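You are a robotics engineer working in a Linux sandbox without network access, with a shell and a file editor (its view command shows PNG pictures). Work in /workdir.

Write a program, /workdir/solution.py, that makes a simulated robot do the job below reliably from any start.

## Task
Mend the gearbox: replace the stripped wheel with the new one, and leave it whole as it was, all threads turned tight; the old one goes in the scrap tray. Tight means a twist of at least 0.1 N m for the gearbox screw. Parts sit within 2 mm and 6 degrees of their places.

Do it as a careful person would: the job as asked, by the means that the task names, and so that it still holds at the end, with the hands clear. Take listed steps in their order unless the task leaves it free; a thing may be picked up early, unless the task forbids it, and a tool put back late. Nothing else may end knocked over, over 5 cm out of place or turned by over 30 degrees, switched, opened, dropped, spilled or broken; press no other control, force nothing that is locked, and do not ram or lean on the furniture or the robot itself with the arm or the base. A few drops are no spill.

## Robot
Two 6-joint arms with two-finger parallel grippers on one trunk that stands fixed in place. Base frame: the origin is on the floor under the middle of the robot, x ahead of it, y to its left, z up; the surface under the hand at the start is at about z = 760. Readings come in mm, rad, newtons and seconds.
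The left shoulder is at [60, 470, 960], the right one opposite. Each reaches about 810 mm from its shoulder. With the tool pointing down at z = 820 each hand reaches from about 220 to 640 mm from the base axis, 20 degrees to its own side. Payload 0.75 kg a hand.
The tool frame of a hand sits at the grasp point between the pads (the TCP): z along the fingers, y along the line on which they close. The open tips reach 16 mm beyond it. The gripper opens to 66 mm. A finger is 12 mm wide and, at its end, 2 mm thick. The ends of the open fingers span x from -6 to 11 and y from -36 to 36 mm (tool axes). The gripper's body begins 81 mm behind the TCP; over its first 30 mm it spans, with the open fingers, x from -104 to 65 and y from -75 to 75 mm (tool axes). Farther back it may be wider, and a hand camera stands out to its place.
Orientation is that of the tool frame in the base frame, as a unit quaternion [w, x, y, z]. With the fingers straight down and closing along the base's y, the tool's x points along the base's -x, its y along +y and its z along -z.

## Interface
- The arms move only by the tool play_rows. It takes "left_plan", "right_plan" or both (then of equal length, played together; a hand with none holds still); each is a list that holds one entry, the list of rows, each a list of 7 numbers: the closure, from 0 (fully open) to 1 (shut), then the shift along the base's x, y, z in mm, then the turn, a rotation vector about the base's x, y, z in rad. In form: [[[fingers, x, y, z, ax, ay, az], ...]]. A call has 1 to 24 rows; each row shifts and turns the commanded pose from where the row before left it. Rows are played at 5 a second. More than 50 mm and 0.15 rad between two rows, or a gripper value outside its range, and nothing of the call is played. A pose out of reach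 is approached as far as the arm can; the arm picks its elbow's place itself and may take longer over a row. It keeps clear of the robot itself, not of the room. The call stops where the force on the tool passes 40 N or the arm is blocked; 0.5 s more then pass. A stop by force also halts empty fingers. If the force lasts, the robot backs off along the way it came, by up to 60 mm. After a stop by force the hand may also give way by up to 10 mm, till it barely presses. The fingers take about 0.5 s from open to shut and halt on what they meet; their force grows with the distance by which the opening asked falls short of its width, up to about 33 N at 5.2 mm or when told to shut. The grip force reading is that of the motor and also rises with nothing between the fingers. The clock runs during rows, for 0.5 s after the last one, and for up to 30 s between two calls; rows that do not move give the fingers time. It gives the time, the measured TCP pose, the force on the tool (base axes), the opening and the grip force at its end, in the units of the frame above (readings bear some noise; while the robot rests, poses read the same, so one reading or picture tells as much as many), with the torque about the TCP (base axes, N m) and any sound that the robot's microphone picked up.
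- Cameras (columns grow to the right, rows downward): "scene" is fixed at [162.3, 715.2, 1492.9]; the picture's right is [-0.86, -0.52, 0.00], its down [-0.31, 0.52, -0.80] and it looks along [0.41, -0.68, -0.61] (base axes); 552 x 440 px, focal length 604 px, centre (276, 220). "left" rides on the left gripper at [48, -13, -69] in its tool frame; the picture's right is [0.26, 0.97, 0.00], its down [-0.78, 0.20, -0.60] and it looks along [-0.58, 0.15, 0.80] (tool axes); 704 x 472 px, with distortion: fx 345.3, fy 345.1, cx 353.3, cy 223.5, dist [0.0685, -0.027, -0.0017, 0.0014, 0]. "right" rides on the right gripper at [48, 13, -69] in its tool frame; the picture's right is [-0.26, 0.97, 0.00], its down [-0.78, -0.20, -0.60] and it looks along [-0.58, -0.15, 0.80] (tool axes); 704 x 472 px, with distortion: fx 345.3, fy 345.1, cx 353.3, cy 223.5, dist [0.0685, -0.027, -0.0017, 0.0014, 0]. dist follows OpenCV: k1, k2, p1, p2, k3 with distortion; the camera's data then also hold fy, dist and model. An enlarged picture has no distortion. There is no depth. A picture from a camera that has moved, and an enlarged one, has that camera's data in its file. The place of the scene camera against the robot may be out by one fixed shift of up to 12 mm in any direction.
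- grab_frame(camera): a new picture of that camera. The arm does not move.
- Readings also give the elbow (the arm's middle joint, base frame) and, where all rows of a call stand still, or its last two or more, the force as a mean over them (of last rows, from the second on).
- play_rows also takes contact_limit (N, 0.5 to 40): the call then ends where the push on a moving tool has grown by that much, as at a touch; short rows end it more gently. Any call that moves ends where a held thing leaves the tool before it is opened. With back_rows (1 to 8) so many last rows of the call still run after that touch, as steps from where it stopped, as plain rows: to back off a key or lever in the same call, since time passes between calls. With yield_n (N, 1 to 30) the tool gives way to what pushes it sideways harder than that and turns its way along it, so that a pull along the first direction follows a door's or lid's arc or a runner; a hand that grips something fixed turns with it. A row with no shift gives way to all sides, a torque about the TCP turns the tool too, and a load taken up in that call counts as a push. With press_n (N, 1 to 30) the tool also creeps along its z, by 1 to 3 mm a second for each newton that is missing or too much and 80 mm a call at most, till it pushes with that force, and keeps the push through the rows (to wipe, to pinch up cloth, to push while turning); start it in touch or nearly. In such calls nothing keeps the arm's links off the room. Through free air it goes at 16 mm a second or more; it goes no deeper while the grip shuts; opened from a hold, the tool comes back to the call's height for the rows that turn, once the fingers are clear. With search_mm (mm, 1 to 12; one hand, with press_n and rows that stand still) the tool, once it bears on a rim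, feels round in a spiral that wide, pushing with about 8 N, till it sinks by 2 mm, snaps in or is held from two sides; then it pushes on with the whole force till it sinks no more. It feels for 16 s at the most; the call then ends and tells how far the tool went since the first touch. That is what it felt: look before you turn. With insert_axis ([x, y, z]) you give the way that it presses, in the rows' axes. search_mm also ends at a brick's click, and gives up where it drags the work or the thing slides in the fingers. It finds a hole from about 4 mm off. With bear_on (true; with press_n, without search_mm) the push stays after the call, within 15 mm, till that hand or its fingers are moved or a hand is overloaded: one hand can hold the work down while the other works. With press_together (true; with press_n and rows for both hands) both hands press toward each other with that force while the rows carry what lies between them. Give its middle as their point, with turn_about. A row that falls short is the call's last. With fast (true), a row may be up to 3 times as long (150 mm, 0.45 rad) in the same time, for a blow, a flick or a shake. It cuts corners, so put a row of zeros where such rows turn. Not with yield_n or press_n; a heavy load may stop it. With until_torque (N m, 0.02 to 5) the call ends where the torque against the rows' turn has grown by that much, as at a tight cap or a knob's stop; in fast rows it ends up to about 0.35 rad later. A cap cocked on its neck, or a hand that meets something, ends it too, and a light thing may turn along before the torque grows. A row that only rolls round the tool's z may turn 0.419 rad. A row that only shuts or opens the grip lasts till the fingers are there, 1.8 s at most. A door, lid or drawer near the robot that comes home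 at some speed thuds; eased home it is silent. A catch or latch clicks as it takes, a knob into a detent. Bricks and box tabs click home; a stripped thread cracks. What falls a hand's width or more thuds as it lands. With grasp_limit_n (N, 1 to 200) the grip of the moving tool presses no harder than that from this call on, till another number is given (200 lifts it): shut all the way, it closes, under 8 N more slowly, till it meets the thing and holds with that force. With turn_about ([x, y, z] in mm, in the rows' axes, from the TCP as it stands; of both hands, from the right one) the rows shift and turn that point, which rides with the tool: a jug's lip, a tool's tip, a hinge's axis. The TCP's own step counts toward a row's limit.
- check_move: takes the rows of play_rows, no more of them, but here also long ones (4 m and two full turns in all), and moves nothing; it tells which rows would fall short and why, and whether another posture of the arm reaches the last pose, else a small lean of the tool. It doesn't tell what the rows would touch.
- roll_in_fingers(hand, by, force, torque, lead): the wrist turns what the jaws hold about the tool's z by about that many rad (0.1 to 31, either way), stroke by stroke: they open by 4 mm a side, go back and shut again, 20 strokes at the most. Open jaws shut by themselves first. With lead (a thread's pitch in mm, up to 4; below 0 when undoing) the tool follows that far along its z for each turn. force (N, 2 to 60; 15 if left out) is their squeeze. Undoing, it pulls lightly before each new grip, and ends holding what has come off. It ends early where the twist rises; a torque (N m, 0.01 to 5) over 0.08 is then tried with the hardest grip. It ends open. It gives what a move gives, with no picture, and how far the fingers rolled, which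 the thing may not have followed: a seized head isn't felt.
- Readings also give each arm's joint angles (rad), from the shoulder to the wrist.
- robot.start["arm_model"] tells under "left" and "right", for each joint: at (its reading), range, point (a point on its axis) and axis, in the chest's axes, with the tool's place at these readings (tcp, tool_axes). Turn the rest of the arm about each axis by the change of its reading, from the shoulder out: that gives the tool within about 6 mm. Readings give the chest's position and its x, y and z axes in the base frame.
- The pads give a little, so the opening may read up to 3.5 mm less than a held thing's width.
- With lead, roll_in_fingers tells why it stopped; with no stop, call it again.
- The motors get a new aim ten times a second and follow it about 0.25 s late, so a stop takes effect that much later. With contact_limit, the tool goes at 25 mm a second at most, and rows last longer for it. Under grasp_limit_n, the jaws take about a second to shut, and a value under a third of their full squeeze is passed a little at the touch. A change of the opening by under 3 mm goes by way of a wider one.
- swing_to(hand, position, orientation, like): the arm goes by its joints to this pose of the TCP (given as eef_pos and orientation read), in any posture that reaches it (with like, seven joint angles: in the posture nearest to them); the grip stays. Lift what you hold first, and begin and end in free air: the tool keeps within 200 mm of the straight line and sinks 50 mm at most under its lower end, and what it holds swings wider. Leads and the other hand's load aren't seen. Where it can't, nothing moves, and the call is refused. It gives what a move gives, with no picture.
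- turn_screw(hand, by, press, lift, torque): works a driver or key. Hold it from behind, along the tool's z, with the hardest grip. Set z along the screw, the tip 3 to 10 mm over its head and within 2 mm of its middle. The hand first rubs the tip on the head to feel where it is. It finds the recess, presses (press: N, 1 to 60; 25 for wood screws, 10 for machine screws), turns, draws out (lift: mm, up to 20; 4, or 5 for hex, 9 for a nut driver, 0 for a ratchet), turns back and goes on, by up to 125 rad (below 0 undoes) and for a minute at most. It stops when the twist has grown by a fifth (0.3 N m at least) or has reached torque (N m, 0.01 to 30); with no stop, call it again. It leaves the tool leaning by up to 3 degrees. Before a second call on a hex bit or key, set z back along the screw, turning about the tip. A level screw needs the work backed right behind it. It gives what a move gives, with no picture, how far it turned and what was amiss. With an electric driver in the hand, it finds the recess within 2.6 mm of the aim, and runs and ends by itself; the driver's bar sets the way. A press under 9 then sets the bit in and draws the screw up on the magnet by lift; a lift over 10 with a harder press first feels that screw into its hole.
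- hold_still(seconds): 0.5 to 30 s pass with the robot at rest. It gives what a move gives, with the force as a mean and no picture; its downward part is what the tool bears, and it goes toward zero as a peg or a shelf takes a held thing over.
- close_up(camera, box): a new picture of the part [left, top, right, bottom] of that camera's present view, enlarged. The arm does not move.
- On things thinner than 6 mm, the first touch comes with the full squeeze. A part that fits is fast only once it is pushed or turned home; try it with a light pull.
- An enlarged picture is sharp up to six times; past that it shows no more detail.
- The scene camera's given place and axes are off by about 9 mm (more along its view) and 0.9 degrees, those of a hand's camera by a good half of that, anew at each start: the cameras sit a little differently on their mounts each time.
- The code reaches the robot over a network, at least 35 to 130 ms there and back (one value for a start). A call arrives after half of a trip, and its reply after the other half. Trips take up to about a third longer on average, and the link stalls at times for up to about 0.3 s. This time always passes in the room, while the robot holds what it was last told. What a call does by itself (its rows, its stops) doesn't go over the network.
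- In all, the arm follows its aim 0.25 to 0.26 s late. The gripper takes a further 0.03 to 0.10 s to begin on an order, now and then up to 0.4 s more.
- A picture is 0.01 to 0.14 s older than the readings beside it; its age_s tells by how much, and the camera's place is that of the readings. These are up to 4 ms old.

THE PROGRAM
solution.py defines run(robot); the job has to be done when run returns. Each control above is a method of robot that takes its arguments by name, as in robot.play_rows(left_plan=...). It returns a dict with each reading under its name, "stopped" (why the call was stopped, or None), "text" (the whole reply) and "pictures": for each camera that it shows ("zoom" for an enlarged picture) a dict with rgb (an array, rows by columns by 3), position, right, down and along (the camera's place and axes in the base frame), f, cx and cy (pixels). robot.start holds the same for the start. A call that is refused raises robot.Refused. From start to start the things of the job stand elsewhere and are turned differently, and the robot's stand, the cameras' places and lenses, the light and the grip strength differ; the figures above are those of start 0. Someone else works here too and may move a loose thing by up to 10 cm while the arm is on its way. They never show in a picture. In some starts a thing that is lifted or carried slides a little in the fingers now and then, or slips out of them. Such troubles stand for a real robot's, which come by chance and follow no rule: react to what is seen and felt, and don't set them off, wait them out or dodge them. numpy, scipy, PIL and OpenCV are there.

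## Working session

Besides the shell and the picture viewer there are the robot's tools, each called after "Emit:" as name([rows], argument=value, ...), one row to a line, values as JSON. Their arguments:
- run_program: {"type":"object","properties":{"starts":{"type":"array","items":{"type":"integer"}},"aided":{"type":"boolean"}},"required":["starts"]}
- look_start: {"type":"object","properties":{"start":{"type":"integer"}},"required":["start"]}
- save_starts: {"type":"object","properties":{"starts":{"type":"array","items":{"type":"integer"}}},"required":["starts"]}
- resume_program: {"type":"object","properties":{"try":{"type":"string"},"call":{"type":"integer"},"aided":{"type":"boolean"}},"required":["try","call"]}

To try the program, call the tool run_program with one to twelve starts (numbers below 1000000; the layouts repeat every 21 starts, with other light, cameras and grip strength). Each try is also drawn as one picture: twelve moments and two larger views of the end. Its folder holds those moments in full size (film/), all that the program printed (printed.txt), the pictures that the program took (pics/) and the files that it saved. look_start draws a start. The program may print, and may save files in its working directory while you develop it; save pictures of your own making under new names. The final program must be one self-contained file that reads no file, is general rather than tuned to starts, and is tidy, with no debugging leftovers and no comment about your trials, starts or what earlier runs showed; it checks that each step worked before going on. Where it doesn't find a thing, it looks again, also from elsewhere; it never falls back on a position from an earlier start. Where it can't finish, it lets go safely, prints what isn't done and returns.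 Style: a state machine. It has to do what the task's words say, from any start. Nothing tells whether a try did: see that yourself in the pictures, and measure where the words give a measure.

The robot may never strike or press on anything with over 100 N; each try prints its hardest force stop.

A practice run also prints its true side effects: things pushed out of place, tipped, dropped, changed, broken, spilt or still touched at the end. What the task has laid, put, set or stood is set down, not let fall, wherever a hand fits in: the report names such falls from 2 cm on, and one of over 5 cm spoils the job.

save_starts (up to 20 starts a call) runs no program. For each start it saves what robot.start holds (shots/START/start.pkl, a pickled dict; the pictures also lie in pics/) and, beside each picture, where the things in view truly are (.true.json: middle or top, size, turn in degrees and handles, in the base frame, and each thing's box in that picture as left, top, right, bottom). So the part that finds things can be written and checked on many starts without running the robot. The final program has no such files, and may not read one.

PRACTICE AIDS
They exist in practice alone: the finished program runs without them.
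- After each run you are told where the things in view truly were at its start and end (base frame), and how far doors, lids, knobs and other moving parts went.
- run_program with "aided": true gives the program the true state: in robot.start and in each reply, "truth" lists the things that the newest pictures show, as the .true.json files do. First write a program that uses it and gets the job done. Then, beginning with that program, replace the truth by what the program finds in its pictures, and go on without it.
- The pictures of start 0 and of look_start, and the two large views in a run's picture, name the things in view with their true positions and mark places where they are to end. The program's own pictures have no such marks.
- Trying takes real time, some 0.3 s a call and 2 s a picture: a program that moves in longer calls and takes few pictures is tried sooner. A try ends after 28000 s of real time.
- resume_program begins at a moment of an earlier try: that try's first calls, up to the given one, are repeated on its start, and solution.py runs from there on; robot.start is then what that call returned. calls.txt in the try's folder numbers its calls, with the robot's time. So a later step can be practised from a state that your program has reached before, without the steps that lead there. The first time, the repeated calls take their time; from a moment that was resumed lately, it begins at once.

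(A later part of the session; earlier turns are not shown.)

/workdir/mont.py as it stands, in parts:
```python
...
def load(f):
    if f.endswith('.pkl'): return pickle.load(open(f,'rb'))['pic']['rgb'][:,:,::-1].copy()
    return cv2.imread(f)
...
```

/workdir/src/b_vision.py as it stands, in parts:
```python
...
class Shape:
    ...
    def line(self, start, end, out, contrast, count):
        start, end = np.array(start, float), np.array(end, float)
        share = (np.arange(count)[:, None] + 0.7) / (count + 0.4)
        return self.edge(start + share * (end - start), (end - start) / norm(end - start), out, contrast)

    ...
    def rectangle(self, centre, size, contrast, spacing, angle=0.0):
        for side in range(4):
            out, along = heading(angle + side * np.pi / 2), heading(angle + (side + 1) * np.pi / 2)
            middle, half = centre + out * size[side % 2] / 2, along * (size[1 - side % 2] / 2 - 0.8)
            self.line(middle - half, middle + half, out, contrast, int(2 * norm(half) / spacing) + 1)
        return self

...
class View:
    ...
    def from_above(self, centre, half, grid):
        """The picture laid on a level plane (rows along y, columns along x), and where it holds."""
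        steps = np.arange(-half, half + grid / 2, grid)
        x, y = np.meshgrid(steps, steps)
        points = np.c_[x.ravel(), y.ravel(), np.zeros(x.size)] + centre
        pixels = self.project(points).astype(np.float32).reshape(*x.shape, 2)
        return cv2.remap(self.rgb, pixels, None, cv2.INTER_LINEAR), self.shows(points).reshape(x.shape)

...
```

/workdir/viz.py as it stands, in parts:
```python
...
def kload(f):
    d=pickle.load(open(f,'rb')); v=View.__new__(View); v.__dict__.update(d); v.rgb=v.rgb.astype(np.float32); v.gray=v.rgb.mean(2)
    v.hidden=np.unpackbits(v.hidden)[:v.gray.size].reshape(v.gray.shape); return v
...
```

View /workdir/v/m.png

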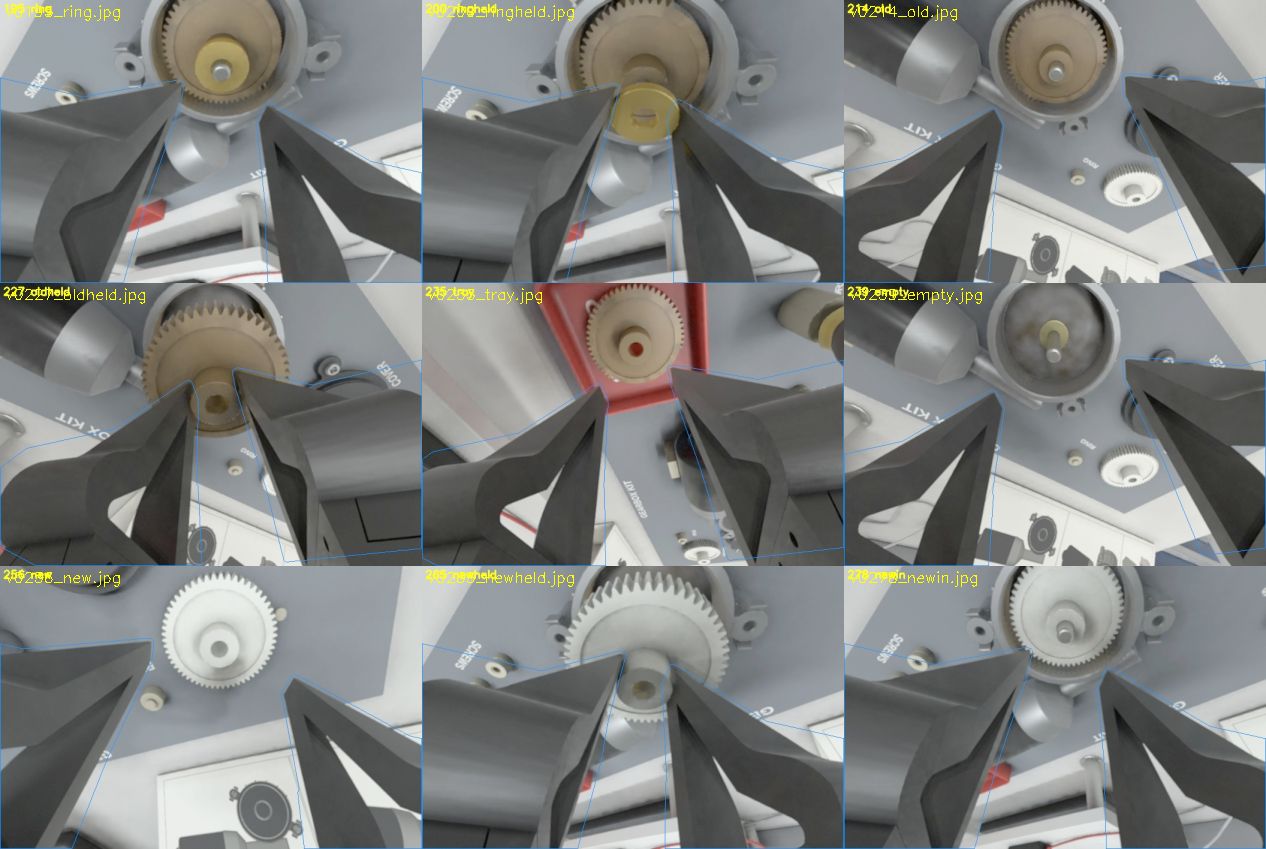

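```bash
cd /workdir; cat meas.py; cat > m9.py <<'E'
from meas import *
L=lambda *p:[(f[5:],kload(f)) for q in p for f in sorted(glob.glob('runs/'+q))]
n,v=L('034_start0/k0235*')[0]
ims=[]
for z in (26,4):
    im,ok=v.from_above(np.array([95,-270,z]),80,0.25); im=(255*(im[:,:,::-1]/255)**.7).astype(np.uint8).copy()
    for k in range(-80,81,10): 
        cv2.line(im,(320+k*4,315),(320+k*4,325),(0,255,0),1); cv2.line(im,(315,320+k*4),(325,320+k*4),(0,255,0),1)
    cv2.rectangle(im,(320-210,320-220),(320+210,320+220),(255,255,0),1)
    ims.append(im)
cv2.imwrite('v/m.png',np.hstack(ims))
E
python3 m9.py; python3 - <<'E'
import json,glob
for s in range(20):
    t={}
    for f in glob.glob(f'/workdir/shots/{s}/pics/*.true.json'):
        d=json.load(open(f)); d=d if isinstance(d,list) else d.get('things',d)
        for x in d: t[x['name']]=x
    b=t['gearbox kit board']['centre']; o=(b[0]-40,b[1]+20)
    f=lambda n:(n,round(t[n]['centre'][0]-o[0]),round(t[n]['centre'][1]-o[1]),round(t[n]['centre'][2]-772),t[n]['yaw'],t[n]['tilt']) if n in t else None
    print(s,o,f('wheel'),f('scrap tray'),f('yellow stubby screwdriver'),f('gearbox cover'))
E
```

```text
from viz import *
import glob
def fit_circle(views,c,r,contrast=(0,0),arc=(0,2*np.pi),reaches=(6,4,3,2,1.5),fixz=False,n=120,verbose=True,name='',fixxy=False):
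    p=np.r_[c,r].astype(float)
    for reach in reaches:
        A=[];b=[];W=[]
        for v in views:
            sh=Shape().circle(p[:3],p[3],contrast,n,arc); ch=v.shows(sh.points)
            if ch.sum()<3: continue
            z=np.sqrt(v.focal[0]/345)
            P,nn,off,w=v.edge_offsets(sh,np.eye(4),ch,reach*z)
            base=v.project(P); J=[]
            for d in (np.eye(3)[0],np.eye(3)[1],np.eye(3)[2],sh.out[ch]):
                J.append(((v.project(P+0.01*d)-base)*nn).sum(1)/0.01)
            A.append(np.array(J).T/z); b.append(off/z); W.append(w)
        A=np.vstack(A);b=np.concatenate(b);W=np.concatenate(W); d=np.zeros(4); left=b
        for wd in (reach/2,reach/3,reach/4,reach/4):
            g=W/(1+(left/wd)**2)**2
            d=np.linalg.solve(A.T*g@A+np.diag([1e6*fixxy+1e-3,1e6*fixxy+1e-3,1e6*fixz+1e-3,1e-3]),A.T*g@b); left=b-A@d
        p+=d
    if verbose: print(name,p,'inl %.2f'%np.mean(np.abs(left)<0.6),len(left))
    return p
0 (405.0, -10.0) ('wheel', 74, 188, 14, 69.0, 0) ('scrap tray', 95, -270, 13, -90.0, 0) ('yellow stubby screwdriver', -30, -251, 48, 96.0, 83) ('gearbox cover', 0, 0, 52, -125.0, 0)
1 (405.0, -60.0) ('wheel', 2, 161, 14, 125.0, 0) ('scrap tray', 95, -270, 13, -90.0, 0) ('yellow stubby screwdriver', -30, -251, 48, 96.0, 83) ('gearbox cover', 0, 0, 52, -125.0, 0)
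2 (455.0, -60.0) ('wheel', -8, 224, 14, 82.0, 0) ('scrap tray', 95, -270, 13, -90.0, 0) ('yellow stubby screwdriver', -30, -251, 48, 96.0, 83) ('gearbox cover', 0, 0, 52, -125.0, 0)
3 (355.0, 90.0) ('wheel', 6, 135, 14, 8.0, 0) ('scrap tray', 95, -270, 13, -90.0, 0) ('yellow stubby screwdriver', -30, -251, 48, 96.0, 83) ('gearbox cover', 0, 0, 52, -125.0, 0)
4 (355.0, 40.0) ('wheel', 125, 252, 14, 99.0, 0) ('scrap tray', 95, -270, 13, -90.0, 0) ('yellow stubby screwdriver', -30, -251, 48, 96.0, 83) ('gearbox cover', 0, 0, 52, -125.0, 0)
5 (455.0, 40.0) ('wheel', 113, 314, 11, -16.0, 15) ('scrap tray', 95, -270, 13, -90.0, 0) ('yellow stubby screwdriver', -30, -251, 48, 96.0, 83) ('gearbox cover', 0, 0, 52, -125.0, 0)
6 (455.0, -60.0) ('wheel', -7, 205, 14, -11.0, 0) ('scrap tray', 95, -270, 13, -90.0, 0) ('yellow stubby screwdriver', -30, -251, 48, 96.0, 83) ('gearbox cover', 0, 0, 52, -125.0, 0)
7 (405.0, 40.0) ('wheel', 51, 186, 14, -26.0, 0) ('scrap tray', 95, -270, 13, -90.0, 0) ('yellow stubby screwdriver', -30, -251, 48, 96.0, 83) ('gearbox cover', 0, 0, 52, -125.0, 0)
8 (405.0, 90.0) ('wheel', 98, 196, 14, -73.0, 0) ('scrap tray', 95, -270, 13, -90.0, 0) ('yellow stubby screwdriver', -31, -251, 48, 95.0, 84) ('gearbox cover', 0, 0, 52, -125.0, 0)
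9 (405.0, 40.0) ('wheel', 87, 293, 14, 55.0, 0) ('scrap tray', 95, -270, 13, -90.0, 0) ('yellow stubby screwdriver', -30, -251, 48, 96.0, 83) ('gearbox cover', 0, 0, 52, -125.0, 0)
10 (455.0, 90.0) ('wheel', 125, 214, 14, 177.0, 0) ('scrap tray', 95, -270, 13, -90.0, 0) ('yellow stubby screwdriver', -30, -251, 48, 96.0, 83) ('gearbox cover', 0, 0, 52, -125.0, 0)
11 (405.0, 90.0) ('wheel', -8, 244, 14, 136.0, 0) ('scrap tray', 95, -270, 13, -90.0, 0) ('yellow stubby screwdriver', -30, -251, 48, 96.0, 83) ('gearbox cover', 0, 0, 52, -125.0, 0)
12 (355.0, 90.0) ('wheel', -33, 193, 14, 146.0, 0) ('scrap tray', 95, -270, 13, -90.0, 0) ('yellow stubby screwdriver', -30, -251, 48, 96.0, 83) ('gearbox cover', 0, 0, 52, -125.0, 0)
13 (405.0, 40.0) ('wheel', -40, 186, 14, 18.0, 0) ('scrap tray', 95, -270, 13, -90.0, 0) ('yellow stubby screwdriver', -30, -251, 48, 96.0, 83) ('gearbox cover', 0, 0, 52, -125.0, 0)
14 (455.0, 90.0) ('wheel', 144, 78, 14, 65.0, 0) ('scrap tray', 95, -270, 13, -90.0, 0) ('yellow stubby screwdriver', -30, -251, 48, 96.0, 83) ('gearbox cover', 0, 0, 52, -125.0, 0)
15 (405.0, 90.0) ('wheel', 91, 312, 11, 144.0, 16) ('scrap tray', 95, -270, 13, -90.0, 0) ('yellow stubby screwdriver', -30, -251, 48, 96.0, 83) ('gearbox cover', 0, 0, 52, -125.0, 0)
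16 (405.0, 140.0) ('wheel', 46, 285, 14, -140.0, 0) ('scrap tray', 95, -270, 13, -90.0, 0) ('yellow stubby screwdriver', -30, -251, 48, 96.0, 83) ('gearbox cover', 0, 0, 52, -125.0, 0)
17 (355.0, 90.0) ('wheel', 16, 174, 14, 135.0, 0) ('scrap tray', 95, -270, 13, -90.0, 0) ('yellow stubby screwdriver', -30, -251, 48, 96.0, 83) ('gearbox cover', 0, 0, 52, -125.0, 0)
18 (405.0, 90.0) ('wheel', -65, 119, 14, -9.0, 0) ('scrap tray', 95, -270, 13, -90.0, 0) ('yellow stubby screwdriver', -30, -251, 48, 96.0, 83) ('gearbox cover', 0, 0, 52, -125.0, 0)
19 (405.0, 140.0) ('wheel', 57, 282, 14, -113.0, 0) ('scrap tray', 95, -270, 13, -90.0, 0) ('yellow stubby screwdriver', -30, -251, 48, 96.0, 83) ('gearbox cover', 0, 0, 52, -125.0, 0)
```

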